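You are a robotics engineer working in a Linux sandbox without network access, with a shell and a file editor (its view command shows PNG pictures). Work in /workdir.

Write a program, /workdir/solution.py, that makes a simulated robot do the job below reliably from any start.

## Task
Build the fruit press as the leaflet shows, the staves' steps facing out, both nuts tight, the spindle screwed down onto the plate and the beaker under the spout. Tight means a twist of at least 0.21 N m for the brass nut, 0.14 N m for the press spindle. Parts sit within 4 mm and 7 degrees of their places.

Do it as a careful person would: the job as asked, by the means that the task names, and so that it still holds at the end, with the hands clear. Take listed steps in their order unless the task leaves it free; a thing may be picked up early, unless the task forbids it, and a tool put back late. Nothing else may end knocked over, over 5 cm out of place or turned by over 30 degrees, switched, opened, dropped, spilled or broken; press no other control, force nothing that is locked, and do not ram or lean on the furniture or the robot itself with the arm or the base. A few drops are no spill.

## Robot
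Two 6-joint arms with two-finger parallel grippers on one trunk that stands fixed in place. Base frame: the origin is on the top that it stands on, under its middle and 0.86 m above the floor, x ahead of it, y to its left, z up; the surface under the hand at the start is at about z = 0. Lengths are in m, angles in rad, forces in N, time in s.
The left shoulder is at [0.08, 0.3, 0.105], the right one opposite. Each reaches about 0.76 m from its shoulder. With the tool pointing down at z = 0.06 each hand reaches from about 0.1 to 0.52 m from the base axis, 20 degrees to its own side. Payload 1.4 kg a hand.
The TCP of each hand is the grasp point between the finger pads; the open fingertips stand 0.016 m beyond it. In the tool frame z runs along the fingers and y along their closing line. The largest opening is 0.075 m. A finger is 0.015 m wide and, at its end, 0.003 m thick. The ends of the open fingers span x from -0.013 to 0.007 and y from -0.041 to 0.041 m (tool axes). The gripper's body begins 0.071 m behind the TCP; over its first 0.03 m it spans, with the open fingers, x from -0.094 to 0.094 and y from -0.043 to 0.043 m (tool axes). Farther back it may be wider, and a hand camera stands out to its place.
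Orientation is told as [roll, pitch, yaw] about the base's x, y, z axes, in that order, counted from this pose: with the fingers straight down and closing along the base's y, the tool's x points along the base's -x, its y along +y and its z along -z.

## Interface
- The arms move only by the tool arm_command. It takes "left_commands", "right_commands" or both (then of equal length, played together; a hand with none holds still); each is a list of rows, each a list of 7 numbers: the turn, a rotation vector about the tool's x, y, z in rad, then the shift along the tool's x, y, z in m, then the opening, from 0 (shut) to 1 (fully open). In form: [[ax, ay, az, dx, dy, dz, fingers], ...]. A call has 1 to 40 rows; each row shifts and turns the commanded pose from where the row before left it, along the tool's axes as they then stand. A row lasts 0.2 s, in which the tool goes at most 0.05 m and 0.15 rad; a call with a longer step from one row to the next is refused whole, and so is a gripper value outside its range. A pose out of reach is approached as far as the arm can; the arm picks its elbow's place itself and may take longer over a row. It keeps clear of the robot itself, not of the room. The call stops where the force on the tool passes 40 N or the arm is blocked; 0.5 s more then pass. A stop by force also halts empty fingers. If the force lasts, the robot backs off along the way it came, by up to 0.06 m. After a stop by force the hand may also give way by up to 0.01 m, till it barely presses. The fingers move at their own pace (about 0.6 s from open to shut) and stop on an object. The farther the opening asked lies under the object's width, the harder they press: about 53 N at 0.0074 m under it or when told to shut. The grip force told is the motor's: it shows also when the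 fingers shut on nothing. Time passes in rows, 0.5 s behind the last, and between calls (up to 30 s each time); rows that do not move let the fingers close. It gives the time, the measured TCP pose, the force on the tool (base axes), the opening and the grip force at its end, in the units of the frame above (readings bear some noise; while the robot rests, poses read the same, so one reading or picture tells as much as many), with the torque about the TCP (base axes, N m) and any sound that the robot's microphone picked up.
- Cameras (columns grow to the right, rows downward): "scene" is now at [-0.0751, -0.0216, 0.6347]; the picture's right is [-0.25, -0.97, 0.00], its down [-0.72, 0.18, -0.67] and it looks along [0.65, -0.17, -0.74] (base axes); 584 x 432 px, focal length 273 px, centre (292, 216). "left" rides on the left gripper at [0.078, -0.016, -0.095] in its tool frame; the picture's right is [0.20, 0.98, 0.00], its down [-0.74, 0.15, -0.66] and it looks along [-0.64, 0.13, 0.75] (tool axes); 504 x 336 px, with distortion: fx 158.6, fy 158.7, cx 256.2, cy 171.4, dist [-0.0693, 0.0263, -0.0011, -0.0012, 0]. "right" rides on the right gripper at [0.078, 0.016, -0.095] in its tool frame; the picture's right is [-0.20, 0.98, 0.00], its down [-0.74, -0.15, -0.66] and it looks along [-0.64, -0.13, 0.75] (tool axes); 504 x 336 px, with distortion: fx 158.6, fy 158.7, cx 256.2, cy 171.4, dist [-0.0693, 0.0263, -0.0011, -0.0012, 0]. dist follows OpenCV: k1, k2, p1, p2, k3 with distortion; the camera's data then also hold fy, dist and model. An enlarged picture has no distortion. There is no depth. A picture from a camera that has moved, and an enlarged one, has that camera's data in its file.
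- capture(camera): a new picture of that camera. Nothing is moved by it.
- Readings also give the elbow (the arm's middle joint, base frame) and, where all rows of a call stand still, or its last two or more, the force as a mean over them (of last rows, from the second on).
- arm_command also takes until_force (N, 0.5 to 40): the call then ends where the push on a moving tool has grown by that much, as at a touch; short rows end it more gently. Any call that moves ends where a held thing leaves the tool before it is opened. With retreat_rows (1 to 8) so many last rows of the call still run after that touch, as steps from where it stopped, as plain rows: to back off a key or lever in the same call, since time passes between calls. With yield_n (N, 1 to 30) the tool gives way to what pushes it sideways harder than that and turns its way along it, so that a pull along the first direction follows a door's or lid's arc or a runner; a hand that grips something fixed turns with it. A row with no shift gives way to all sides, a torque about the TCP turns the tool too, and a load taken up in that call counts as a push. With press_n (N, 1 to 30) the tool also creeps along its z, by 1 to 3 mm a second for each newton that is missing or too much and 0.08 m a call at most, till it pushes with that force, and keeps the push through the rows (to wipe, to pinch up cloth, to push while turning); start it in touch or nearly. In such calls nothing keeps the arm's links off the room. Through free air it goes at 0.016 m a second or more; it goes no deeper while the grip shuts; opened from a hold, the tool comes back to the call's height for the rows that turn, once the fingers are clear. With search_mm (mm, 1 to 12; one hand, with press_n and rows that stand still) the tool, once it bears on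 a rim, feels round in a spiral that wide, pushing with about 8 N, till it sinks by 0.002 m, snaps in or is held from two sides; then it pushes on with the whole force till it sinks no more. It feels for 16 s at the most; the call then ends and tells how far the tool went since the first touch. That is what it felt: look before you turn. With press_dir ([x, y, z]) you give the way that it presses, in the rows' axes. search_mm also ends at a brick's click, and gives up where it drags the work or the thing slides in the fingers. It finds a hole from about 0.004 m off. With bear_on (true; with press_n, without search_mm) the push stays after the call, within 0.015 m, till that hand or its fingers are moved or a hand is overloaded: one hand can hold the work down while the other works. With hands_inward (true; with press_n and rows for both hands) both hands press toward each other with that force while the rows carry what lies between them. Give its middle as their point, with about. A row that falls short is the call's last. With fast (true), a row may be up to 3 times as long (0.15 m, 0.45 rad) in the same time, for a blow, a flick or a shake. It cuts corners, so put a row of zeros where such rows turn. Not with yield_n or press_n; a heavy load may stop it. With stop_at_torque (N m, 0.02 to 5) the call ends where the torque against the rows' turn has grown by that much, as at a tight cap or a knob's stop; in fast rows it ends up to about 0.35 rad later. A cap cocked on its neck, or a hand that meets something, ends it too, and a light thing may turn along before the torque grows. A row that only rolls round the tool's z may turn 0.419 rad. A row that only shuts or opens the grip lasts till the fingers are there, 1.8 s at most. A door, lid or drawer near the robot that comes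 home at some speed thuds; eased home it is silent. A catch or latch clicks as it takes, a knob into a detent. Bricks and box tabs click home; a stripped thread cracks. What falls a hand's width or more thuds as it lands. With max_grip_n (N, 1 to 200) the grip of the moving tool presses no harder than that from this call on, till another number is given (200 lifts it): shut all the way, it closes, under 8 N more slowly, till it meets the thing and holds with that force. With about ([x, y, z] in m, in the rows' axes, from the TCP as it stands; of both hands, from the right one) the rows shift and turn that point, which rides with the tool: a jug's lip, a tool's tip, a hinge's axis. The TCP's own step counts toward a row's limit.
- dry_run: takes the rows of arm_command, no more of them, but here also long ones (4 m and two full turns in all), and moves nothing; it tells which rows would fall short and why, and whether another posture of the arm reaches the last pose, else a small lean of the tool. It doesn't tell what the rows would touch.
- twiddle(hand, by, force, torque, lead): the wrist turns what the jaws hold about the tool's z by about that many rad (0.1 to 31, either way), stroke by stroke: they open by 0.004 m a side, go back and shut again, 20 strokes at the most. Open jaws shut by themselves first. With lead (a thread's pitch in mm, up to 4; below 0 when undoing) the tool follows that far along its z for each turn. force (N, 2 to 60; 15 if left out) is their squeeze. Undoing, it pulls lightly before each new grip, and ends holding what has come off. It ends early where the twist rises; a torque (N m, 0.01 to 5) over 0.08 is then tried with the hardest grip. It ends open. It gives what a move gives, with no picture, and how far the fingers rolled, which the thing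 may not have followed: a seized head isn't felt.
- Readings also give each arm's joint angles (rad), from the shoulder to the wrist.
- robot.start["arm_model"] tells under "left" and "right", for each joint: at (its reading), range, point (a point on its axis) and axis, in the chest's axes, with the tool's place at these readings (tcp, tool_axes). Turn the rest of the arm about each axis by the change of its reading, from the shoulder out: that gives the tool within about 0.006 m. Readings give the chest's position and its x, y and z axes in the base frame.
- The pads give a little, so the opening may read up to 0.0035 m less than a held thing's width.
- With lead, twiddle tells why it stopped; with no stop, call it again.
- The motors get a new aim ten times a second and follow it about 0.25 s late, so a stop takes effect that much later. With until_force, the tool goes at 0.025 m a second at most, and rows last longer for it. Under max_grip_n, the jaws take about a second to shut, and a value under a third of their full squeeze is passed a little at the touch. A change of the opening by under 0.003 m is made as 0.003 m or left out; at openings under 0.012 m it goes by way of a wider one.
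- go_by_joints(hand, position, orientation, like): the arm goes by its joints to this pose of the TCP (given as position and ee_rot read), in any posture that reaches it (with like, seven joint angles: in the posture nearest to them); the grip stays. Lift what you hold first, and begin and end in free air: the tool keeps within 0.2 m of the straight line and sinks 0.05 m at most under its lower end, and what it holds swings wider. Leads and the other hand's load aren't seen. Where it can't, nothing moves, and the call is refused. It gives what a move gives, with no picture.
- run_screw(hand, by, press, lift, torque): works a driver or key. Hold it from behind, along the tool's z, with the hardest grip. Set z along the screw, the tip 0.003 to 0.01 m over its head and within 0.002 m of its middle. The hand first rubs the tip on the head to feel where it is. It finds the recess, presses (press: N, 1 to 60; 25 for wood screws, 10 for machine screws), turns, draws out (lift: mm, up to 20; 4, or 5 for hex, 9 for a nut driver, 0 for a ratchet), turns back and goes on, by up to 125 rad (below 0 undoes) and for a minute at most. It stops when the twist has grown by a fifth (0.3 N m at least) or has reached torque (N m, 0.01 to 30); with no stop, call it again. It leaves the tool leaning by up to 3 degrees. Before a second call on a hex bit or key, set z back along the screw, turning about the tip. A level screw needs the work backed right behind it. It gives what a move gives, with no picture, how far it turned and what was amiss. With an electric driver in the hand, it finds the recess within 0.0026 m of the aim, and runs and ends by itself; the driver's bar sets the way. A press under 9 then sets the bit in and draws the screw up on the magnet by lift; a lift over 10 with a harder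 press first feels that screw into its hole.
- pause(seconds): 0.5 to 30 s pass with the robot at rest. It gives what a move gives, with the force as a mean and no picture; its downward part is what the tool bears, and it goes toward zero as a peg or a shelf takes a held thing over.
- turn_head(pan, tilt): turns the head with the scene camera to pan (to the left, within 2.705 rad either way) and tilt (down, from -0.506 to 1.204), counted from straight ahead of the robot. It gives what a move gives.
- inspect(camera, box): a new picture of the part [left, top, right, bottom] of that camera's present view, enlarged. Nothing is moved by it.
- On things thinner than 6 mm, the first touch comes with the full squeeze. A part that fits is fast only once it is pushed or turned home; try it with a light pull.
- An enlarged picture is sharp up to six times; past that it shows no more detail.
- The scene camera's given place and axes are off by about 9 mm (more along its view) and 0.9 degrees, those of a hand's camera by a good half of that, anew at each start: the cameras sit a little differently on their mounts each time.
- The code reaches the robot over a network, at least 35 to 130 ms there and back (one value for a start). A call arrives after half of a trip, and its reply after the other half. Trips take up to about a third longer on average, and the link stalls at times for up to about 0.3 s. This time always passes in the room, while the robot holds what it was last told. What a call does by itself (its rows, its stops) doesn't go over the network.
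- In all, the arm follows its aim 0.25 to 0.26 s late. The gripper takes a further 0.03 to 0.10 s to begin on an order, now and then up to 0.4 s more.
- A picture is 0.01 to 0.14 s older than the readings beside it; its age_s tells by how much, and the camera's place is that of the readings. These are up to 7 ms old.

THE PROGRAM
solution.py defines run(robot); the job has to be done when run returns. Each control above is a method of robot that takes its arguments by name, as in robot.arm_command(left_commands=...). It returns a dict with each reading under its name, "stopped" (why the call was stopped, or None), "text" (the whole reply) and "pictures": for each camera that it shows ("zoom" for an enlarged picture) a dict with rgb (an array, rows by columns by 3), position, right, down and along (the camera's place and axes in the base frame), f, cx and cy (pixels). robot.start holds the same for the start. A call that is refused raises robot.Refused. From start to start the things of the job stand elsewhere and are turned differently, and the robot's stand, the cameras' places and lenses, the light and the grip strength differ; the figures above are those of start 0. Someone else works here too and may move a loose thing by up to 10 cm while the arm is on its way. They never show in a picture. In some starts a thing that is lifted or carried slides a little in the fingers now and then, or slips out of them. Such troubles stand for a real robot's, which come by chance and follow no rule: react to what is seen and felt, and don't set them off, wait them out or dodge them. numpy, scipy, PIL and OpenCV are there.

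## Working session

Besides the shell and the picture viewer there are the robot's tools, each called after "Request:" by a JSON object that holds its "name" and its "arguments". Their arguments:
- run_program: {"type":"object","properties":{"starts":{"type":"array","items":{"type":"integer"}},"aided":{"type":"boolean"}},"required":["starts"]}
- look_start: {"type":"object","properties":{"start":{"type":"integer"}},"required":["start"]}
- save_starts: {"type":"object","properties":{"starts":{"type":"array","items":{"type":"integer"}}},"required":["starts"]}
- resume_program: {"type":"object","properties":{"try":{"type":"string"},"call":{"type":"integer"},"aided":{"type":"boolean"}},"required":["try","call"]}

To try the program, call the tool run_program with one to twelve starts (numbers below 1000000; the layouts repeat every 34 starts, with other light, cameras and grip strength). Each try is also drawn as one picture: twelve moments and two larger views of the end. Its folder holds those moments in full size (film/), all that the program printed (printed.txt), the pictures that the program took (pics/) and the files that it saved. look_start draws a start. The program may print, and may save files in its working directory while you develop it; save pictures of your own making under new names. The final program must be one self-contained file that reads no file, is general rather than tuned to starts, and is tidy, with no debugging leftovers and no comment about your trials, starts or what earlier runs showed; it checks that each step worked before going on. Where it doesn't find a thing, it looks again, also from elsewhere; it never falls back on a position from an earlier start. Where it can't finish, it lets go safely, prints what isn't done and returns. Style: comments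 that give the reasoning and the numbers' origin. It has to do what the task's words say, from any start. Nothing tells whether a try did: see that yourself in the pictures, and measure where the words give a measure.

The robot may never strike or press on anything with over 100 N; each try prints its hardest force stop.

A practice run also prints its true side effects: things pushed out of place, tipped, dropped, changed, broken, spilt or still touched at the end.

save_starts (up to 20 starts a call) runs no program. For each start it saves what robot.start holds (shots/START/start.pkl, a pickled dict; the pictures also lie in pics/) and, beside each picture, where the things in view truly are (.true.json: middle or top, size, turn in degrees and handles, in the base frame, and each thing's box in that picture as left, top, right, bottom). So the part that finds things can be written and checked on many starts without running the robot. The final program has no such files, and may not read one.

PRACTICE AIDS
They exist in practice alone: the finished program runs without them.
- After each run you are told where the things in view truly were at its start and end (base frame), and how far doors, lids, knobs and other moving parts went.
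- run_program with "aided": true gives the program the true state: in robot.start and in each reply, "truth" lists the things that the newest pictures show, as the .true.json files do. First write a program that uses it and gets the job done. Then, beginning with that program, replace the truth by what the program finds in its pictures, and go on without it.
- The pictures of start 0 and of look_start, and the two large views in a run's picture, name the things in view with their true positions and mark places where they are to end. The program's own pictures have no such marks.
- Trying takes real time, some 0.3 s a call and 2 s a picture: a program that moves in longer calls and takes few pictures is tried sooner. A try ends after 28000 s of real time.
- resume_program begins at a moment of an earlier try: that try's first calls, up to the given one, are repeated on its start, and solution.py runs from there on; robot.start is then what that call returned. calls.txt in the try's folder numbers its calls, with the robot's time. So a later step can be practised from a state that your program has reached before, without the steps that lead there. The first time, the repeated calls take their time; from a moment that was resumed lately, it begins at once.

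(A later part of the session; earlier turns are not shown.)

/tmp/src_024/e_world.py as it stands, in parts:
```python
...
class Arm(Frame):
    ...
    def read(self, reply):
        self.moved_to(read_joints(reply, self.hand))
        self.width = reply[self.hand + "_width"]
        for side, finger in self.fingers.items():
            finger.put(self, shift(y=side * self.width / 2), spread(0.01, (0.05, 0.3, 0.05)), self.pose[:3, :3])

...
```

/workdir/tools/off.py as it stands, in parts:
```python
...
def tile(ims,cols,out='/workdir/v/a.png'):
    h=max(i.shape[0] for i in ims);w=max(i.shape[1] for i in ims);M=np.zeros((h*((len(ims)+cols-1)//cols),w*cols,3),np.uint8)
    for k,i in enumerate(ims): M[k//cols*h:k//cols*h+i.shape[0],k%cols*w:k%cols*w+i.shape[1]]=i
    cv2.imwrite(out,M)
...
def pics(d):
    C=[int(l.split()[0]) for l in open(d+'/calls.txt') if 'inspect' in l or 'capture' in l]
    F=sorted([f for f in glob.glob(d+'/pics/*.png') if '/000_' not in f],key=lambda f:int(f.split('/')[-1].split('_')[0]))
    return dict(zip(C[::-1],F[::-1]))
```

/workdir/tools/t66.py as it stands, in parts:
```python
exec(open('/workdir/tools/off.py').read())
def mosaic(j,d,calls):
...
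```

View /workdir/v/a.png

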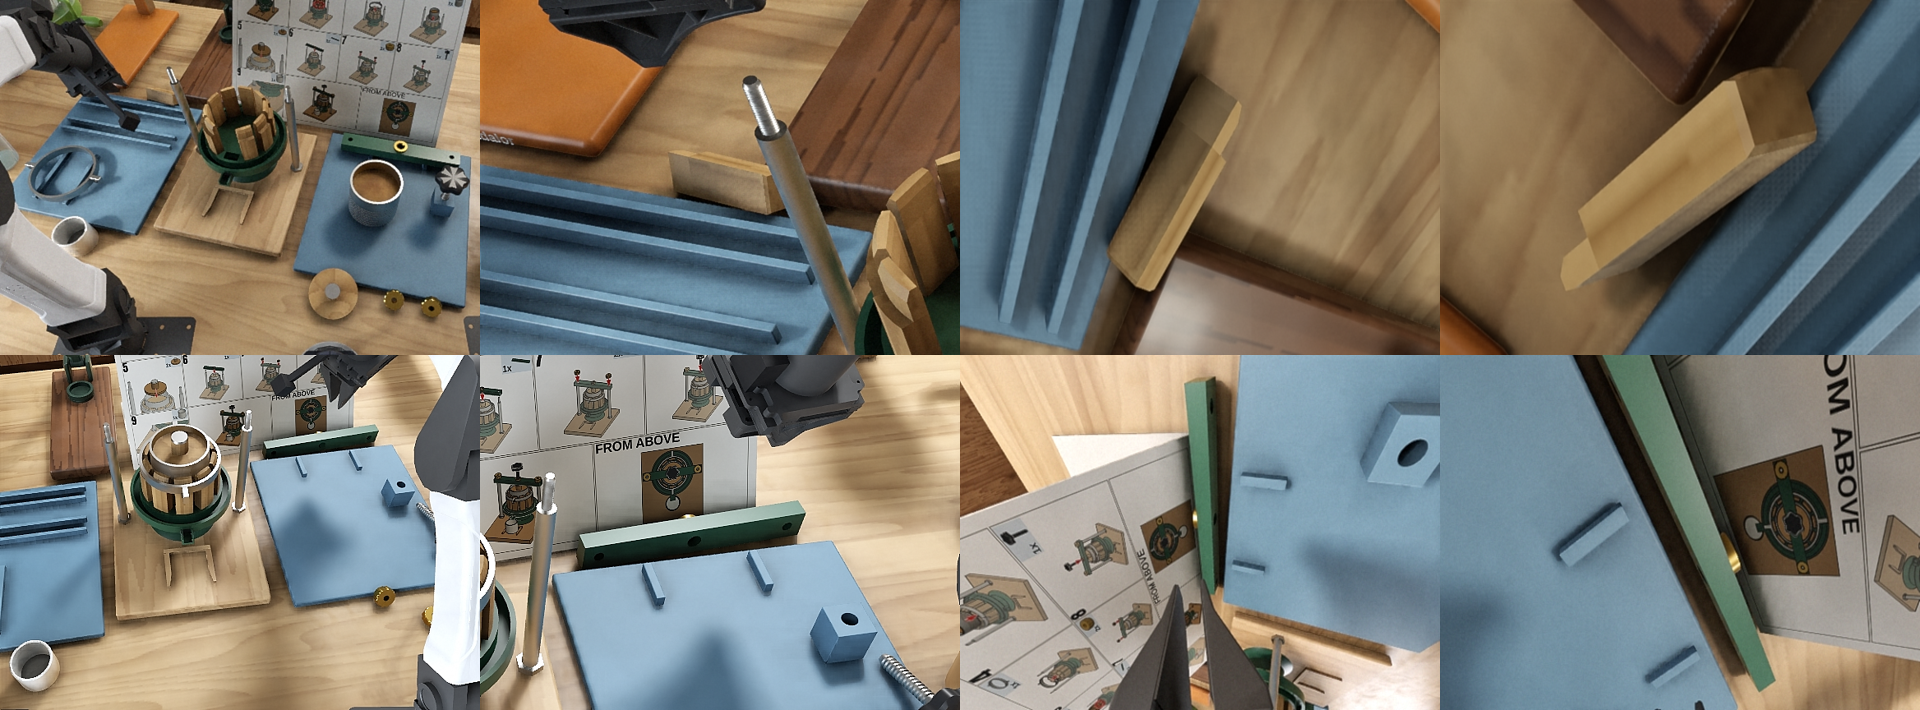

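```bash
cd /workdir && cat src/c_models.py src/g_motion.py
```

```text
# ---------------------------------------------------------------- what the things look like

# All sizes are in mm and were measured by fitting these outlines to close pictures of the parts.
# A part's origin is the middle of its foot; the stand's is under the middle of its ring.
MAT_TOP, BOARD_TOP, RING_TOP, SLOT_FLOOR = 12.0, 18.0, 91.3, 75.2
SLOT_RADIUS, POST_Y, POST_TOP, STUD_TOP, BEAKER_X = 51.0, 93.1, 191.4, 219.0, -105.0
STAVE_HEIGHT, STEP_HEIGHT, MASH_HEIGHT, PLATE_HEIGHT = 80.0, 62.3, 62.7, 34.0
BEAM_HEIGHT, BUSH_HEIGHT, NUT_HEIGHT, HOLDER = 17.8, 24.0, 14.0, (-58.5, -85.0, 47.0)
NUT_PITCH, SPINDLE_PITCH, PLATE_TOP = 1.25, 4.0, RING_TOP + MASH_HEIGHT + PLATE_HEIGHT


def bowed(x, half_width=12.0, bow=1.2):
    """The four facets of a stave's outer face."""
    return [(x + bow * t * t, half_width * t) for t in (-1, -0.5, 0, 0.5, 1)]


def slot_pose(k):
    """Slot 0 is the one over the spout."""
    return rot_z(k * 36 * DEG) @ shift(-SLOT_RADIUS * MM, 0, SLOT_FLOOR * MM)


def stand_shape():
    s = Shape()
    s.tube(63.1, 71.2, RING_TOP, seen=False)
    s.tube(76.9, 71.2, 86.2, bore=72.1, seen=False)
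    for radius, z in ((63.1, RING_TOP), (76.9, 86.2), (72.1, 86.2), (76.9, 71.2)):
        s.circle(radius, z)
    for k in range(10):
        mouth = [(x - SLOT_RADIUS, y, 0) for x, y in [(7.4, 12.1), (7.4, -12.1)] + bowed(-7.4, 12.1)]
        s.loop(list(apply(rot_z(k * 36 * DEG), mouth)[:, :2]), RING_TOP)
    s.tube(39, BOARD_TOP, 71.2, seen=False)
    s.tube(53, BOARD_TOP, BOARD_TOP + 5, seen=False)
    s.box(-95.3, -74, -8.9, 8.9, 68, 70, seen=False)
    s.box(-77.6, -70.3, -36.1, 36.1, BOARD_TOP, 24.1, seen=False)
    for k in (1, -1):
        at = (0, k * POST_Y)
        s.tube(6.9, 24, POST_TOP, at=at, seen=False)
        s.line((*at, 26), (*at, POST_TOP), 6.9)
        s.circle(6.9, POST_TOP, at)
        s.tube(3.8, POST_TOP, STUD_TOP, at=at, seen=False)
        s.line((*at, POST_TOP), (*at, STUD_TOP - 2), 3.85)
        s.tube(11, BOARD_TOP, 24, at=at, seen=False)
        s.box(-95.3, -76, k * 6.0, k * 8.9, 68, 79.7, seen=False)
        s.path([(-77, k * 6.0), (-95.3, k * 6.0), (-95.3, k * 8.9), (-77, k * 8.9)], 79.7)
        guide = [(-77.6, k * 27.8), (-115, k * 27.8), (-135, k * 31.9), (-135, k * 36.1), (-70.3, k * 36.1)]
        s.prism(guide, BOARD_TOP, 24.1, seen=False)
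        s.path([(-77.6, 0)] + guide + [(-70.3, 0)], 24.1)
    s.spacing = 8
    s.slab(-170, 85, -112, 112, 0, BOARD_TOP, 3)
    return s


def mat_shape(side):
    s = Shape(5)
    s.slab(-223.3, 66.4, -134.5, 134.5, 0, MAT_TOP, 2)
    if side == "left":
        for x in (-47.6, -24.5, 19.4, 42.5):
            s.box(x, x + 5.4, -118, 118, MAT_TOP, 24, seen=False)
            s.loop([(x, -118), (x + 5.4, -118), (x + 5.4, 118), (x, 118)], 24)
        for y in (7, 66):
            s.box(-202, -91, y, y + 7, MAT_TOP, 20, seen=False)
    else:
        x, y, top = HOLDER
        s.spacing = 2.5
        s.box(x - 16.8, x + 16.8, y - 16.8, y + 16.8, MAT_TOP, top)
        s.solids.pop()
        for a in range(45, 360, 90):
            s.prism([np.add((x, y), polar(r, a + b)) for r in (10, 23.7) for b in (0, 90)], MAT_TOP, top, seen=False)
        s.circle(6.9, top, (x, y))
        for y in (-54, 46):
            s.box(12, 54, y, y + 8, MAT_TOP, 22, seen=False)
    return s


def stave_shape():
    """Its flat inner face looks along +x, its step along -x. The edges of its foot are rounded."""
    s, r = Shape(), 2.1
    inner, outer, step, top = [(7.4, 11.9), (7.4, -11.9)], bowed(-7.4, 11.9), bowed(-1.3, 11.9), bowed(1.8, 11.9)
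    sole = [(7.4 - r, 11.9 - r), (7.4 - r, r - 11.9)] + bowed(r - 7.4, 11.9 - r, 0.8)
    s.hull([(*c, z) for c in inner + outer for z in (r, STEP_HEIGHT)] + [(*c, 0) for c in sole])
    s.hull([(*c, z) for c in inner + step for z in (10, 75.4)] + [(*c, STAVE_HEIGHT) for c in inner + top])
    s.loop(inner + top, STAVE_HEIGHT)
    s.path([step[0]] + outer + [step[-1]], STEP_HEIGHT)
    for a, b in zip(sole, sole[1:] + sole[:1]):
        s.line((*a, r), (*b, r), r)
    for k in (0, -1):
        s.line((*inner[k], r), (*inner[k], STAVE_HEIGHT))
        s.line((*outer[k], r), (*outer[k], STEP_HEIGHT))
        s.line((*step[k], STEP_HEIGHT), (*step[k], 75.4))
        s.line((*step[k], 75.4), (*top[k], STAVE_HEIGHT))
    return s


def hoop_shape():
    s = Shape()
    s.tube(57.6, 0, 14, bore=53.2)
    for k in (1, -1):
        s.box(-3.8, 3.8, k * 57, k * 74.8, 0, 14)
    return s


def sieve_shape():
    s = Shape()
    s.tube(41.6, 0, 82, bore=38.2)
    s.tube(38.7, 0, MASH_HEIGHT, seen=False)
    s.circle(38.2, MASH_HEIGHT)
    return s


def plate_shape():
    s = Shape()
    s.tube(34.6, 0, 3, seen=False)
    s.tube(37.6, 3, 10)
    s.tube(11, 10, PLATE_HEIGHT)
    return s


def beam_shape():
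    s = Shape()
    s.box(-14.2, 14.2, -108, 108, 0, BEAM_HEIGHT)
    s.tube(12.1, BEAM_HEIGHT, BUSH_HEIGHT, bore=7.4)
    for k in (1, -1):
        for z in (0, BEAM_HEIGHT):
            s.circle(4.3, z, (0, k * POST_Y))
    return s


def nut_shape():
    """A fluted band over a narrower collar."""
    s = Shape(1.5)
    s.tube(14.1, 3.5, NUT_HEIGHT, bore=4)
    s.tube(12, 0, 3.5, bore=4, seen=False)
    s.circle(12, 0)
    s.circle(4, 0)
    s.ripple = 5 * MM
    return s


def spindle_shape():
    """Its origin is its tip. The knob has six lobes and bevelled faces."""
    def rims(degrees, less=0.0):
        return [[(*polar(23.9 - bevel - less + 2.3 * np.cos(6 * a * DEG), a), z) for a in degrees]
                for z, bevel in ((74.3, 3.2), (76.3, 0), (86.4, 0), (89.4, 3.5))]

    s = Shape()
    for rim in rims(range(0, 361, 5)):
        for a, b in zip(rim, rim[1:]):
            s.line(a, b)
    for a in range(0, 360, 60):
        s.line((*polar(21.2, a), 76.3), (*polar(21.2, a), 86.4), 5)
        s.hull(sum(rims(a + np.array([-22, -9, 0, 9, 22]), 0.4), [(0, 0, 74.3), (0, 0, 89.4)]))
    s.hull(sum(rims(range(30, 360, 60), 0.4), []))
    s.hull([(*polar(radius, a), z) for a in range(0, 360, 30) for radius, z in ((9.2, 68), (12, 74.3))])
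    s.circle(9.5, 68)
    s.faint, s.ripple = len(s.edges), SPINDLE_PITCH * MM
    s.tube(5.4, 4, 68, seen=False)
    s.tube(3.7, 0, 4, seen=False)
    s.line((0, 0, 4), (0, 0, 68), 5.6)
    s.circle(3.8, 0)
    return s


def beaker_shape():
    s = Shape()
    s.tube(27, 0, 44, bore=23.8)
    s.tube(26, 0, 3, seen=False)
    return s


@functools.lru_cache()
def surroundings_shape(berth):
    """What else stands round the work, in the left mat's axes, and the larger the wider the berth:
    two flat boards, a glass, a mug with its handle, the leaflet, and bounds for all that is farther off."""
    s, more = Shape(), berth / 2
    s.box(98, 400, 54, 207, 0, 16, seen=False)
    s.box(93, 400, -182, -60, 0, 20, seen=False)
    for x, y, radius, top in ((-135, 197, 34, 80), (-115, -741, 35, 72), (-138, -788, 20, 68)):
        s.tube(radius + more / 2, 0, top + 3 * more, at=(x, y), seen=False)
    s.hull([(x - more, y, z) for x, z in ((88, 0), (244, 262), (262, 0)) for y in (-670, -188)])
    s.box(250, 700, -1200, 700, 0, 700, seen=False)
    s.box(195, 700, -200, 700, 220, 700, seen=False)
    s.box(135, 700, 245, 700, 0, 700, seen=False)
    s.box(-230, 700, 270, 700, 0, 125, seen=False)
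    s.box(-600, 700, 270, 700, 0, 60, seen=False)
    s.box(-230, 700, -1200, -820, 0, 110, seen=False)
    return s


@functools.lru_cache()
def trunk_shape(berth):
    """The head's pole and the arms' feet, in the base frame; the feet are larger by the berth."""
    s = Shape()
    s.tube(45, 0, 130, seen=False)
    s.hull([(x + dx, y, z) for x, z in ((0, 0), (-80, 640)) for dx in (-25, 25) for y in (-25, 25)])
    s.box(-130, -30, -90, 90, 580, 690, seen=False)
    for k in (1, -1):
        s.box(35 - berth, 85 + berth, k * (199 - berth), k * (401 + berth), 0, 34 + berth, seen=False)
        s.tube(50 + berth, 0, 90, at=(60, k * 300), seen=False)
        s.tube(50 + berth / 2, 0, 128 + berth, at=(60, k * 300), seen=False)
    return s


# A finger's sections in the tool's axes: z, x of its flared and of its straight edge,
# and y of its inner and outer face beyond half the opening.
FINGER = np.array([(16, -6.5, 5.5, 0, 2.8), (0, -19.5, 5.5, 0, 5.5), (-10, -28, 5.5, 0.3, 7.3), (-35, -55, 6, 1.5, 17.6),
                   (-45, -75, 6.5, 2, 21.5), (-52, -95, 7, 2.5, 24), (-71, -95, 8, 3, 24)])
# The place between the pads where things are held, 6 mm from the fingertips.
PINCH = shift(z=10 * MM)


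def finger_shape(side):
    s = Shape(1.0)
    for a, b in zip(FINGER, FINGER[1:]):
        s.hull([(x, side * y, z) for z, x0, x1, y0, y1 in (a, b) for x in (x0, x1) for y in (y0, y1)])
    for a, b in (((5.6, 3.1, 15), (5.5, 6.95, -8)), ((5.5, 8.85, -13), (5.5, 15.65, -30)),
                 ((5.6, 0.5, 16.35), (5.6, 1.8, 16.35)), ((-8.2, 0, 14), (-23.3, 0, -5))):
        s.line(np.multiply(a, (1, side, 1)), np.multiply(b, (1, side, 1)))
    return s


def palm_shape(mount):
    """What the hand hides, with a few mm to spare: its body, its camera and the camera's bracket."""
    s = Shape()
    s.box(-95, 9, -52, 52, -88, -62, seen=False)
    s.hull(apply(mount, np.array(list(itertools.product((-14, 14), (-14, 14), (-27, -1)))) * MM) / MM)
    s.hull([(x, share * mount[1, 3] / MM + y, z + depth) for x, share, z in ((-20, 0, -125), (85, 1.1, -110))
            for y in (-7, 7) for depth in (-7, 7)])
    return s


def finger_balls():
    """Balls (x, y, z, radius) that cover the finger on the +y side; roomier away from its tip."""
    balls = []
    for z in (16, 13, 10, 7, 4, 0, -4, -8, -13, -18, -24, -30, -37, -45, -53, -62, -70):
        x0, x1, y0, y1 = (np.interp(-z, -FINGER[:, 0], column) for column in FINGER.T[1:])
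        xs = np.linspace(x0, x1, int((x1 - x0) / np.interp(-z, (-16, 70), (3, 12))) + 2)
        room = np.interp(-z, (-10, 60), (0, 4))
        balls += [(x, y1, z, room) for x in xs] + [(x, y0, z, room) for x in (*xs[:-1:2], x1)]
    return np.array(balls) * MM


FINGER_BALLS = finger_balls()
BODY_BALLS = MM * np.array([(x, y, -79, 13) for x in range(-87, 4, 15) for y in (-33, -16, 0, 16, 33)]
                           + [(-81, 0, -100, 20)] + [(-44, 0, z, 36) for z in (-110, -135, -160, -185)]
                           + [(x, 0, -120, 12) for x in range(0, 70, 14)])
# Link, place and radius of the balls that cover the rest of the arm.
ARM_BALLS = ([(1, (0, 0, z), 0.05 if z < 0.1 else 0.06) for z in (0, 0.06, 0.13, 0.2, 0.264)]
             + [(2, (-0.06, 0, z), 0.045) for z in (0.03, 0.08, 0.13, 0.18)]
             + [(3, (0, 0, 0), 0.055), (3, (-0.04, 0, 0.035), 0.045), (3, (-0.035, 0, WRIST), 0.042),
                (3, (-0.075, 0, WRIST), 0.043)])


def hand_balls(hand, width):
    finger = FINGER_BALLS + [0, width / 2, 0, 0]
    camera = MM * np.array([[86, -17 * SIDE[hand], -104, 23], [70, -10 * SIDE[hand], -117, 16]])
    return np.r_[finger, finger * [1, -1, 1, 1], BODY_BALLS, camera]


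def arm_balls(frames):
    return np.stack([np.concatenate([frames[link][..., :3, :] @ (*place, 1),
                                     np.full(frames[0].shape[:-2] + (1,), radius)], -1)
                     for link, place, radius in ARM_BALLS], -2)


def moved_balls(T, balls):
    """The balls for each of the poses T."""
    centres = balls[:, :3] @ np.swapaxes(T[..., :3, :3], -1, -2) + T[..., None, :3, 3]
    return np.concatenate([centres, np.broadcast_to(balls[:, 3:], centres.shape[:-1] + (1,))], -1)


def clearance(balls, obstacles, reach, bench=0.0):
    """For each set of balls, the least gap to the bench and to obstacles, a list of (shape, pose)."""
    flat = balls.reshape(-1, 4)
    gaps = np.minimum(flat[:, 2] - flat[:, 3] - bench, reach)
    low, high = (flat[:, :3] - flat[:, 3:] - reach).T.copy(), (flat[:, :3] + flat[:, 3:] + reach).T.copy()
    for shape, T in obstacles:
        corners = apply(T, shape.corners())
        a, b = corners.min(0), corners.max(0)
        near = np.flatnonzero((low[2] < b[2]) & (low[0] < b[0]) & (high[0] > a[0]) & (low[1] < b[1]) & (high[1] > a[1]))
        if len(near):
            gaps[near] = np.minimum(gaps[near], shape.distance(apply(inv(T), flat[near, :3]), flat[near, 3], reach))
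    return gaps.reshape(balls.shape[:-1]).min(-1)


# ---------------------------------------------------------------- moving

FULL_WIDTH = 0.075
# At this angle of the elbow only 4 mm of reach are left.
STRAIGHT_ELBOW = 0.5
# The robot halts a hand 10 to 25 mm from an arm's foot, as dry_run tells, by the side that it comes with.
BERTH = 25
# Leaning back, clear of the other arm and of the head's view, with the hand's camera facing the stand.
PARK = np.array([-0.1, -0.9, 2.0, 1.15, 1.2, 0.0])


def between(A, B, stride=0.048):
    """Poses on the straight way from A to B, as many as the limits on a row ask for."""
    d = gap(A, B)
    count = int(max(norm(d[:3]) / 0.148, norm(d[3:]) / stride)) + 1
    return list(nudged(A, d * np.arange(1, count + 1)[:, None] / count))


def row(A, B, opening):
    step = inv(A) @ B
    return np.r_[turn_of(step[:3, :3]), step[:3, 3], min(opening / FULL_WIDTH, 1)].round(9).tolist()


def travelled(a, b):
    """Roughly how far, in m, the links move between two postures: each joint counts by its usual lever."""
    return norm((b - a) * [0.45, 0.4, 0.35, 0.25, 0.2, 0.1], axis=-1)


def freedom(q):
    """Distance in rad from the joints' ends and from where the arm is hard to steer: with two of
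    the wrist's axes in line, with the wrist over the arm's foot, or with the elbow nearly straight."""
    lift, fore, pitch = np.moveaxis(np.cumsum(q[..., 1:4], -1), -1, 0)
    out = UPPER_ARM * np.sin(lift) + FOREARM[0] * np.cos(fore) + FOREARM[2] * np.sin(fore) + WRIST * np.sin(pitch)
    steering = np.min([1.38 - abs(q[..., 4] - np.pi / 2), (out - 0.02) / 0.2, q[..., 2] - STRAIGHT_ELBOW], axis=0)
    return np.minimum(joint_room(q), np.nan_to_num(steering))


class Motion(Bench):
    def __init__(self, robot):
        super().__init__(robot)
        self.reply, self.berth = robot.start, BERTH

    def ask(self, control, **arguments):
        try:
            return getattr(self.robot, control)(**arguments)
        except self.robot.Refused as refusal:
            raise Trouble("the robot refused a call: %s" % refusal)

    def take_in(self, reply):
        self.reply = reply
        for arm in self.arms.values():
            arm.read(reply)

    def other(self, arm):
        return next(a for a in self.arms.values() if a is not arm)

    @staticmethod
    def rows(arm, aims):
        """Rows that command these poses in turn, where a number sets the opening; and how they end."""
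        rows, T, opening = [], arm.aim, arm.opening
        for aim in aims:
            if np.ndim(aim) == 0:
                opening, aim = float(aim), T
            for goal in between(T, aim):
                rows.append(row(T, goal, opening))
                T = goal
        return rows, T, opening

    def send(self, arm, aims, **options):
        """Where a call is stopped or falls short, the robot goes on from the measured pose."""
        rows, aim, arm.opening = self.rows(arm, aims)
        while rows:
            self.take_in(self.ask("arm_command", **{arm.hand + "_commands": rows[:40]}, **options))
            stop, rows = self.reply["stopped"], rows[40:]
            if stop or "out of reach" in self.reply["text"]:
                arm.aim = aim = read_pose(self.reply, arm.hand)
                if stop or rows:
                    raise Stopped("the %s arm was stopped: %s" % (arm.hand, stop or "out of reach"))
        arm.aim = aim

    def anchor(self, arm):
        """Rows are relative, and the robot drops small shortfalls without a word: set the command outright."""
        aim = arm.aims_along(arm.posture[None])[0]
        angles = Rotation.from_matrix((aim @ FINGERS_DOWN)[:3, :3]).as_euler("xyz")
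        with contextlib.suppress(Trouble):
            self.take_in(self.ask("go_by_joints", hand=arm.hand, position=aim[:3, 3].tolist(), orientation=angles.tolist(),
                                  like=np.insert(arm.readings, 2, 0).tolist()))
            arm.aim = read_pose(self.reply, arm.hand) if self.reply["stopped"] else aim

    def allows(self, arm, tools, width):
        """Whether the robot, which keeps clear of itself, would take the tool through these poses."""
        self.park(self.other(arm))
        postures = arm.posture_for(tools)
        aims = [arm.aim, *arm.aims_along(np.r_[np.linspace(arm.posture, postures[0], 6)[1:], postures[1:]])]
        rows = [row(A, B, width + 0.01) for A, B in zip(aims, aims[1:])]
        return "fall short" not in self.ask("dry_run", **{arm.hand + "_commands": rows})["text"]

    @staticmethod
    def guided(arm, tools):
        """Aims that take the tool through these poses, as far as the joints allow."""
        postures = arm.posture_for(np.array(tools))
        postures = postures[np.minimum.accumulate(joint_room(arm.readings_at(postures))) > 0.02]
        return arm.aims_along(postures) if len(postures) else []

    @staticmethod
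    def paced(arm, corners):
        """Aims that go straight in joint space from corner to corner, easing in and out of each."""
        postures = []
        for a, b in zip(corners, corners[1:]):
            T = forward(arm.hand, np.linspace(a, b, 21))
            rows = [max(norm(d[:3]) / 0.135, norm(d[3:]) / 0.04, abs(b - a).max() / 20 / 0.18)
                    for d in map(gap, T, T[1:])]
            rows = np.r_[0, np.cumsum(rows)]
            pace = np.cumsum([0.4] + [1] * int(rows[-1] + 0.3) + [0.5, 0.15])
            share = np.interp(pace / pace[-1] * rows[-1], rows, np.linspace(0, 1, 21))
            postures += list(a + share[:, None] * (b - a))
        return arm.aims_along(np.array(postures))

    def obstacles(self, arm, without=(), parked=False):
        """All that the arm must keep off. The robot swerves on its own where the hands come close,
        so the other hand is given a wide berth."""
        other = self.other(arm)
        frames = other.frames_at(PARK) if parked else other.frames
        balls = np.r_[arm_balls(frames), moved_balls(frames[6], np.array([[0, 0, -0.07, 0.1]]))] + [0, 0, 0, 0.02]
        return ([(thing.shape, thing.pose) for thing in self.fixed + self.parts
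                 if thing.found and thing is not arm.held and thing not in without]
                + self.scenery(self.berth) + [(ball_shape(balls), np.eye(4))])

    def room(self, arm, postures, width, obstacles, reach, laden=False):
        """For each posture the gap between the obstacles and the arm, with its load if laden."""
        frames, balls = arm.frames_at(postures), hand_balls(arm.hand, width)
        if laden and arm.held:
            balls = np.r_[balls, moved_balls(arm.held.value, arm.held.shape.skin())]
        return clearance(np.concatenate([moved_balls(frames[6], balls), arm_balls(frames)[:, 3:]], 1), obstacles, reach)

    def route(self, arm, goal, margin):
        """Corners of a way in joint space that keeps the margin, except close to its two ends.
        The longer the search for one lasts, the less of the margin it asks for."""
        obstacles, rng = self.obstacles(arm), self.belief.rng
        ends = np.array([arm.posture, goal])
        at_ends = self.room(arm, ends, arm.opening, obstacles, margin, True) - 1.5 * MM
        if at_ends[1] < -6 * MM:
            raise Trouble("something is in the %s arm's way" % arm.hand)

        def free(a, b, strictness=1.0):
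            way = np.linspace(a, b, int(travelled(a, b) / 0.012) + 3)
            needed = np.minimum((at_ends + 0.15 * strictness * travelled(ends, way[:, None])).min(1), strictness * margin)
            if arm.held is self.sieve and (arm.frames_at(way)[6] @ arm.held.value)[:, 2, 2].min() < np.cos(35 * DEG):
                return False
            return all((self.room(arm, way[k::3], arm.opening, obstacles, needed.max(), True) >= needed[k::3]).all()
                       for k in (1, 2, 0))

        way, trees = list(ends) * free(*ends), [[[ends[0]]], [[ends[1]]]]
        for k in range(900):
            if way:
                return self.lowered(arm, way, free) if arm.held else way
            strictness, branch = np.interp(k, (200, 700), (1, 0.3)), trees[k % 2][rng.integers(len(trees[k % 2]))]
            corner = branch[-1] + rng.uniform(0, 0.7) ** 2 * (ends[1 - k % 2] - branch[-1])
            corner += rng.uniform(0, 0.35) * np.array([0, -0.6, -0.4, 0.1, 0, 0]) + rng.normal(size=6) * min(0.01 * k, 0.3)
            if k % 6 > 3:
                tool = arm.frames_at(branch[-1])[6] @ shift(z=-rng.uniform(0, 0.03))
                corner = arm.posture_for(shift(z=rng.uniform(0, 0.06)) @ nudged(tool, rng.normal(size=6) * spread(4, 4)))
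            if freedom(corner) > 0.05 and free(branch[-1], corner, strictness):
                trees[k % 2].append(branch + [corner])
                rest = min(trees[1 - k % 2], key=lambda other: travelled(other[-1], corner))
                if free(corner, rest[-1], strictness):
                    way = (branch + [corner] + rest[::-1])[::-1 if k % 2 else 1]
                    for i in range(len(way) - 2, 0, -1):
                        if free(way[i - 1], way[i + 1], strictness):
                            del way[i]
        raise Trouble("the %s arm finds no clear way" % arm.hand)

    def lowered(self, arm, way, free):
        """Bend a way so that the load rides low and is not swung about: what falls from high up bounces far."""
        def toil(corners):
            postures = np.concatenate([np.linspace(a, b, 7) for a, b in zip(corners, corners[1:])])
            track = arm.frames_at(postures)[6][:, :3, 3]
            return (norm(np.diff(track, axis=0), axis=1) @ (1 + (track[1:, 2] / 0.2) ** 2)
                    + travelled(postures[1:], postures[:-1]).sum() + 0.04 * len(corners))

        rng, least = self.belief.rng, toil(way)
        for k in range(900):
            first = rng.integers(len(way) - 1)
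            last = min(first + rng.integers(1, 4), len(way) - 1)
            corner = rng.dirichlet([0.5] + [3] * (last - first - 1) + [0.5]) @ way[first:last + 1]
            jolt = rng.normal(size=6) * rng.random()
            if k % 2:
                corner += 0.2 * jolt
            else:
                corner = arm.posture_for(nudged(arm.frames_at(corner)[6], jolt * spread(12, 40)))
            other = [*way[:first + 1], corner, *way[last:]]
            if (freedom(corner) > 0.05 and toil(other) < least - 0.01
                    and free(way[first], corner, 1.2) and free(corner, way[last], 1.2)):
                way, least = other, toil(other)
        return way

    def rise(self, arm):
        """Go straight up until hand and load are clear and nothing is left between empty fingers.
        Where the wrist does not allow that, tip the hand or back away as well."""
        obstacles, best = self.obstacles(arm), (-1.0, None)
        pitch = joint_axes(arm.hand, arm.frames)[3]
        for tip, back in ((0, 0), (-3, 0), (0, 1), (-3, 1), (3, 0)):
            way = np.arange(0, 0.11, 0.01)[:, None] * np.r_[tip * pitch, UP - back * arm.pose[:3, 2]]
            tools = nudged(arm.pose, way)
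            postures = arm.posture_for(tools)
            free = np.fmin(joint_room(arm.readings_at(postures)), postures[:, 2] - STRAIGHT_ELBOW)
            postures = postures[np.minimum.accumulate(free) >= min(0.01, free[0])]
            rooms = np.array([self.room(arm, postures, share * arm.width, obstacles, 7 * MM, True)
                              for share in ((1,) if arm.held else (1, 0.5, 0))])
            if tip or back:
                rooms = rooms[:, np.minimum.accumulate(rooms[0]) >= min(rooms[0, 0], MM)]
            room = rooms.min(0)
            if room.max() > best[0]:
                best = room.max(), tools[room.argmax()] if room.argmax() else None
            if best[0] > 4 * MM:
                break
        if best[1] is not None:
            with contextlib.suppress(OutOfReach):
                self.lift(arm, best[1])

    def lift(self, arm, tool):
        """Slide up to a pose. Friction swallows up to 2 cm of a command that last went down."""
        self.slide(arm, shift(z=max(-arm.lead()[5], 0)) @ tool, stride=0.012)
        if self.miss(arm, tool)[5] > 12 * MM:
            self.slide(arm, tool, gain=0.4)

    def travel(self, arm, posture, margin=0.018):
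        if np.isnan(posture).any():
            raise OutOfReach("the %s arm is too short" % arm.hand)
        self.rise(arm)
        if abs(posture - arm.posture).max() < 0.02:
            return
        if joint_room(inverse(arm.hand, arm.aims_along(arm.posture[None])[0])) > 0.02:
            self.anchor(arm)
        corners = self.route(arm, posture, margin)
        aims = self.paced(arm, corners)
        arm.moved_to(arm.readings_at(corners[-2]))
        self.send(arm, aims)
        if norm(self.miss(arm, arm.frames_at(posture)[6])[3:]) > 0.035:
            raise Trouble("the %s arm did not get there" % arm.hand)

    def park(self, arm):
        if abs(arm.posture - PARK).max() > 0.1:
            self.travel(arm, PARK, 0.025)

    @staticmethod
    def miss(arm, tool, point=np.eye(4)):
        """The nudge, at a point given as a pose in the tool's axes, that takes the tool to that pose."""
        return gap(arm.pose @ point, tool @ point)

    def aimed(self, arm, tool, point=np.eye(4), gain=1.0):
        """The command that takes the tool there. It keeps the lead by which the present command
        overcomes the joints' friction, but no more than that can need, lest a push build up."""
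        posture = arm.posture_for(nudged(arm.pose @ point, gain * self.miss(arm, tool, point)) @ inv(point))
        if np.isnan(posture).any():
            raise OutOfReach("the %s arm is too short" % arm.hand)
        readings = arm.readings_at(posture)
        # A joint that turns back first has to cross its backlash.
        readings -= arm.slack_after(3 * (readings - arm.readings)) - arm.slack
        step = gap(forward(arm.hand, arm.readings) @ point, forward(arm.hand, readings) @ point)
        return nudged(arm.eased(20 * MM) @ point, step) @ inv(point)

    def slide(self, arm, tool, point=np.eye(4), stride=0.015, gain=1.0):
        """Go straight to a nearby pose of the tool."""
        self.send(arm, between(arm.aim, self.aimed(arm, tool, point, gain), stride))

    def settle(self, arm, tool, point, tolerance):
        """Correct until the point is within tolerance of its goal, sideways. The joints stick and
        then jump, so each round makes up only a part of the miss."""
        for _ in range(7):
            miss = self.miss(arm, tool, point)
            if norm(miss[3:5]) < tolerance and abs(miss[5]) < 1.5 * MM and norm(miss[:3]) < 1.3 * DEG:
                return
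            self.slide(arm, tool, point, gain=np.array([0.5, 0.5, 0.5, 0.8, 0.8, 0.6]))

    def sink(self, arm, step, point, stride, swing=0.0):
        """Command a step down, then circle up to swing wide; gives by how much the point stayed behind.
        The joints give way with about 0.35 N a mm, which keeps the push light."""
        goal = step @ arm.pose
        aim = self.aimed(arm, goal, point)
        circling = [shift(*polar(swing * k / 18, 60 * k)) @ aim for k in (*range(7, 19), 0)]
        self.send(arm, between(arm.aim, aim, stride) + (circling if swing else []))
        behind = -self.miss(arm, goal, point)[5]
        if behind > 4 * MM:
            self.send(arm, [shift(z=(arm.pose - goal)[2, 3] - MM) @ aim])
        return behind
```

```bash
cd /workdir && grep -n "pause" runs/024_start215/calls.txt | head -3; grep -n "pause" runs/024_start223/calls.txt | head -4; for k in 214 216 217 218 219 220 221 222; do echo $k $(grep pause runs/024_start$k/calls.txt | cut -d' ' -f1 | tr '\n' ' '); done
cat > tools/t68.py <<'E'
exec(open('/workdir/tools/off.py').read())
d='runs/'+sys.argv[1];a,b=int(sys.argv[2]),int(sys.argv[3])
P=pics(d);ims=[]
for c in sorted(P):
    if a<=c<=b:
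        im=cv2.resize(cv2.imread(P[c]),(400,296));cv2.putText(im,str(c),(4,16),0,.6,(0,255,255),2);ims.append(im)
tile(ims[:20],4,sys.argv[4] if len(sys.argv)>4 else 'v/a.png')
print(' '.join('%s:%s:%s'%(l.split()[0],l.split()[1],l.split()[3][:3]) for l in open(d+'/calls.txt') if a<=int(l.split()[0])<=b))
E
```

```text
227:227 287.4 s pause
791:791 829.5 s pause
839:839 883.5 s pause
429:429 494.6 s pause
784:784 834.1 s pause
1174:1174 1168.1 s pause
1206:1206 1204.3 s pause
214 1156
216
217
218 1346
219 950
220
221 147
222 1105 1366
```

```bash
cd /workdir && python tools/t68.py 024_start215 200 240 v/a.png; python tools/t68.py 024_start223 1120 1200 v/b.png
```

```text
200:261.8:arm 201:262.6:arm 202:263.9:arm 203:267.5:arm 204:268.7:arm 205:268.8:ins 206:268.9:ins 207:268.9:ins 208:270.4:arm 209:271.6:arm 210:271.7:ins 211:271.8:ins 212:271.9:ins 213:272.1:ins 214:274.0:go_ 215:279.2:arm 216:279.3:ins 217:279.5:ins 218:280.4:arm 219:281.3:arm 220:281.4:ins 221:282.2:arm 222:283.2:arm 223:284.6:arm 224:284.6:ins 225:284.7:ins 226:286.1:arm 227:287.4:pau 228:288.6:arm 229:288.7:ins 230:289.6:go_ 231:292.8:arm 232:292.8:cap 233:292.9:ins 234:293.0:ins 235:293.1:ins 236:293.1:ins 237:293.4:ins 238:293.4:ins 239:293.5:ins 240:293.6:ins
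1120:1150.4:dry 1121:1150.5:dry 1122:1150.6:dry 1123:1150.7:dry 1124:1150.8:dry 1125:1150.9:dry 1126:1151.0:dry 1127:1151.1:dry 1128:1151.2:dry 1129:1151.3:dry 1130:1151.4:dry 1131:1151.5:dry 1132:1151.6:dry 1133:1151.8:dry 1134:1151.8:dry 1135:1152.0:dry 1136:1152.1:dry 1137:1152.2:dry 1138:1152.3:dry 1139:1152.4:dry 1140:1152.5:dry 1141:1152.6:dry 1142:1152.7:dry 1143:1152.8:dry 1144:1152.9:dry 1145:1153.0:dry 1146:1153.1:dry 1147:1153.2:dry 1148:1153.3:dry 1149:1153.4:dry 1150:1153.5:dry 1151:1153.6:dry 1152:1153.7:dry 1153:1153.8:dry 1154:1154.0:dry 1155:1154.0:dry 1156:1154.2:dry 1157:1154.3:dry 1158:1154.4:dry 1159:1154.5:dry 1160:1154.6:dry 1161:1154.7:dry 1162:1154.8:dry 1163:1154.9:dry 1164:1157.1:go_ 1165:1161.5:arm 1166:1161.7:ins 1167:1161.8:ins 1168:1162.9:arm 1169:1163.7:arm 1170:1164.5:arm 1171:1164.7:ins 1172:1165.7:arm 1173:1166.8:arm 1174:1168.1:pau 1175:1169.3:arm 1176:1170.5:arm 1177:1170.6:ins 1178:1171.5:arm 1179:1172.3:go_ 1180:1175.8:arm 1181:1175.9:cap 1182:1176.8:go_ 1183:1179.8:arm 1184:1179.9:ins 1185:1180.0:ins 1186:1181.4:go_ 1187:1185.2:arm 1188:1185.4:ins 1189:1186.4:go_ 1190:1191.8:arm 1191:1192.0:ins 1192:1192.1:ins 1193:1193.3:arm 1194:1194.2:arm 1195:1195.0:arm 1196:1195.1:ins 1197:1196.1:arm 1198:1196.9:arm 1199:1197.7:arm 1200:1198.5:arm
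```

View /workdir/v/a.png

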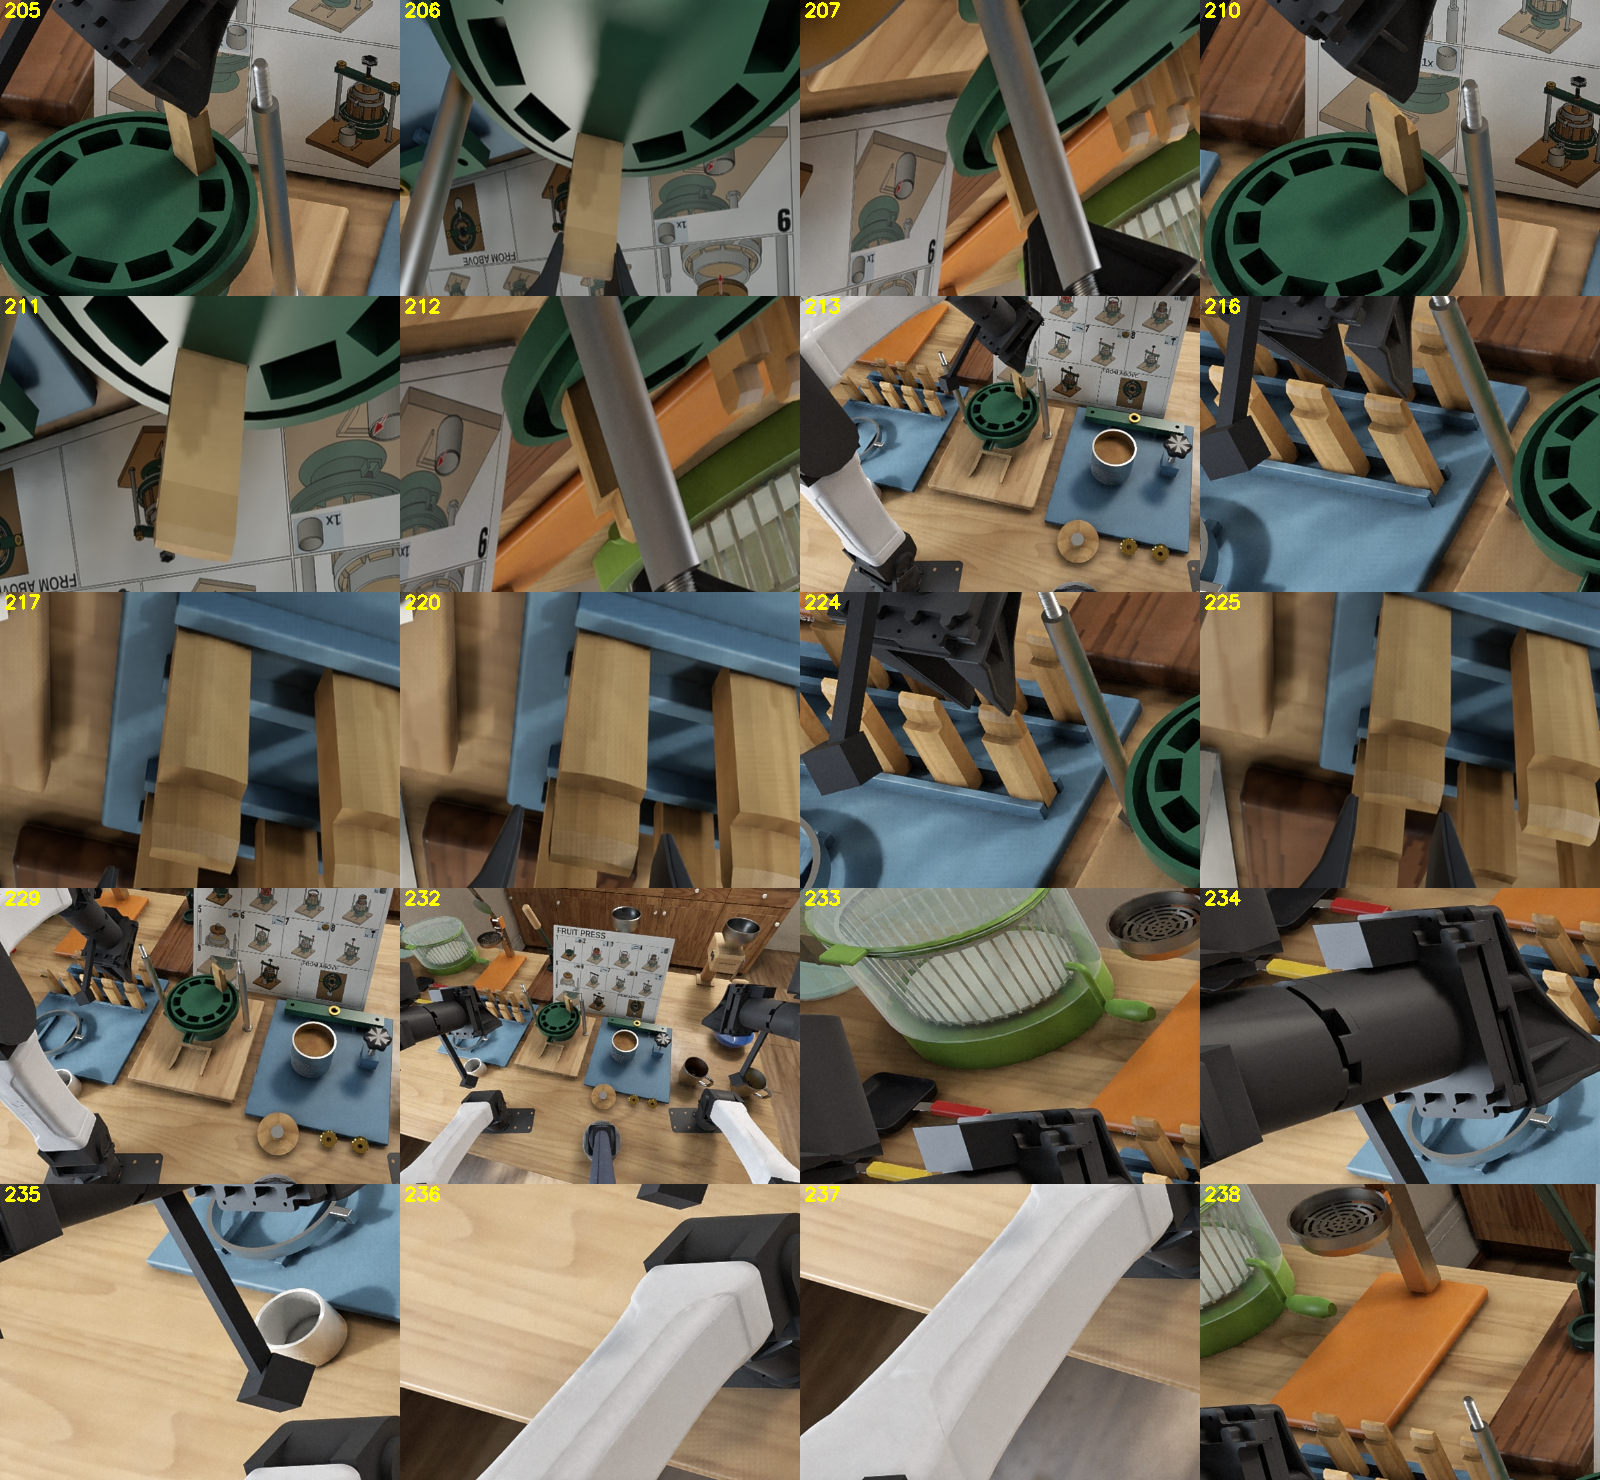

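View /workdir/v/b.png

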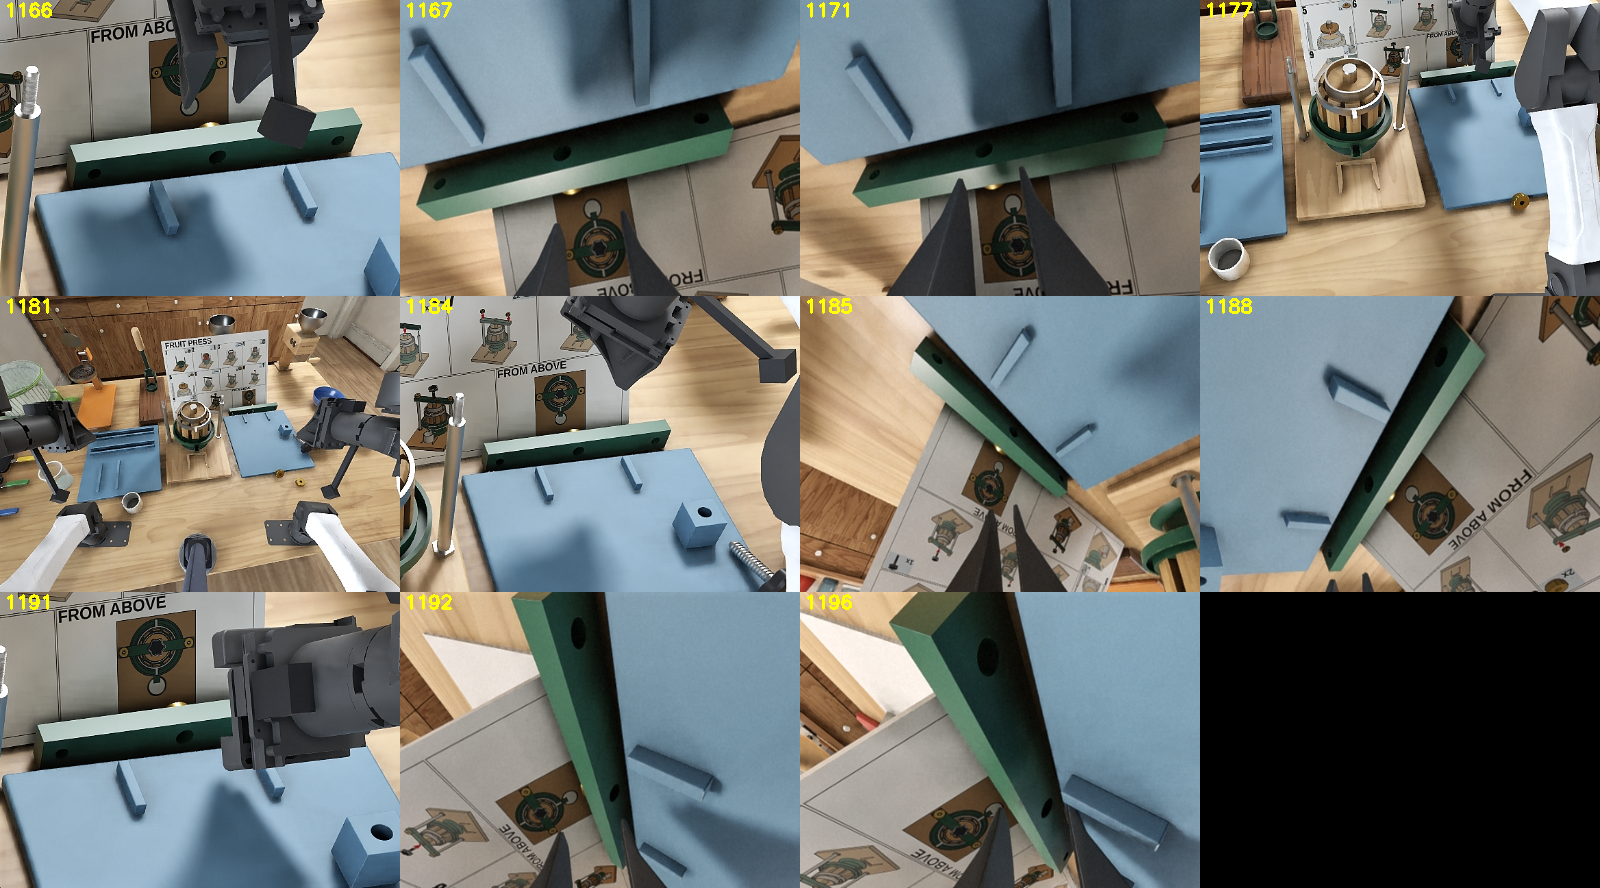

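```bash
cd /workdir && python tools/t68.py 024_start215 752 800 v/a.png; python - <<'E'
exec(open('/workdir/tools/off.py').read())
d='runs/024_start223'
ims=[]
for f in sorted(glob.glob(d+'/film/*.png')):
    im=cv2.imread(f);h,w=im.shape[:2];im=cv2.resize(im[int(h*.25):int(h*.7),int(w*.5):int(w*.9)],(400,333));cv2.putText(im,f.split('/')[-1],(4,16),0,.6,(0,255,255),2);ims.append(im)
tile(ims,4,'v/b.png')
E
```

```text
752:794.4:arm 753:794.5:ins 754:794.5:ins 755:795.5:arm 756:796.3:arm 757:796.5:ins 758:796.6:ins 759:797.5:arm 760:798.2:arm 761:799.2:arm 762:800.0:arm 763:800.7:arm 764:801.5:arm 765:802.3:arm 766:803.1:arm 767:804.6:arm 768:806.0:arm 769:806.1:ins 770:806.1:ins 771:808.1:arm 772:809.2:arm 773:809.3:ins 774:809.4:ins 775:809.7:ins 776:811.7:go_ 777:816.1:arm 778:816.2:ins 779:816.3:ins 780:817.2:arm 781:818.0:arm 782:818.3:ins 783:819.1:arm 784:819.9:arm 785:820.8:arm 786:822.2:arm 787:822.2:ins 788:822.3:ins 789:823.9:go_ 790:828.2:arm 791:829.5:pau 792:830.7:arm 793:830.8:ins 794:831.6:go_ 795:835.0:arm 796:835.0:cap 797:835.1:ins 798:835.2:ins 799:835.2:ins 800:835.3:ins
```

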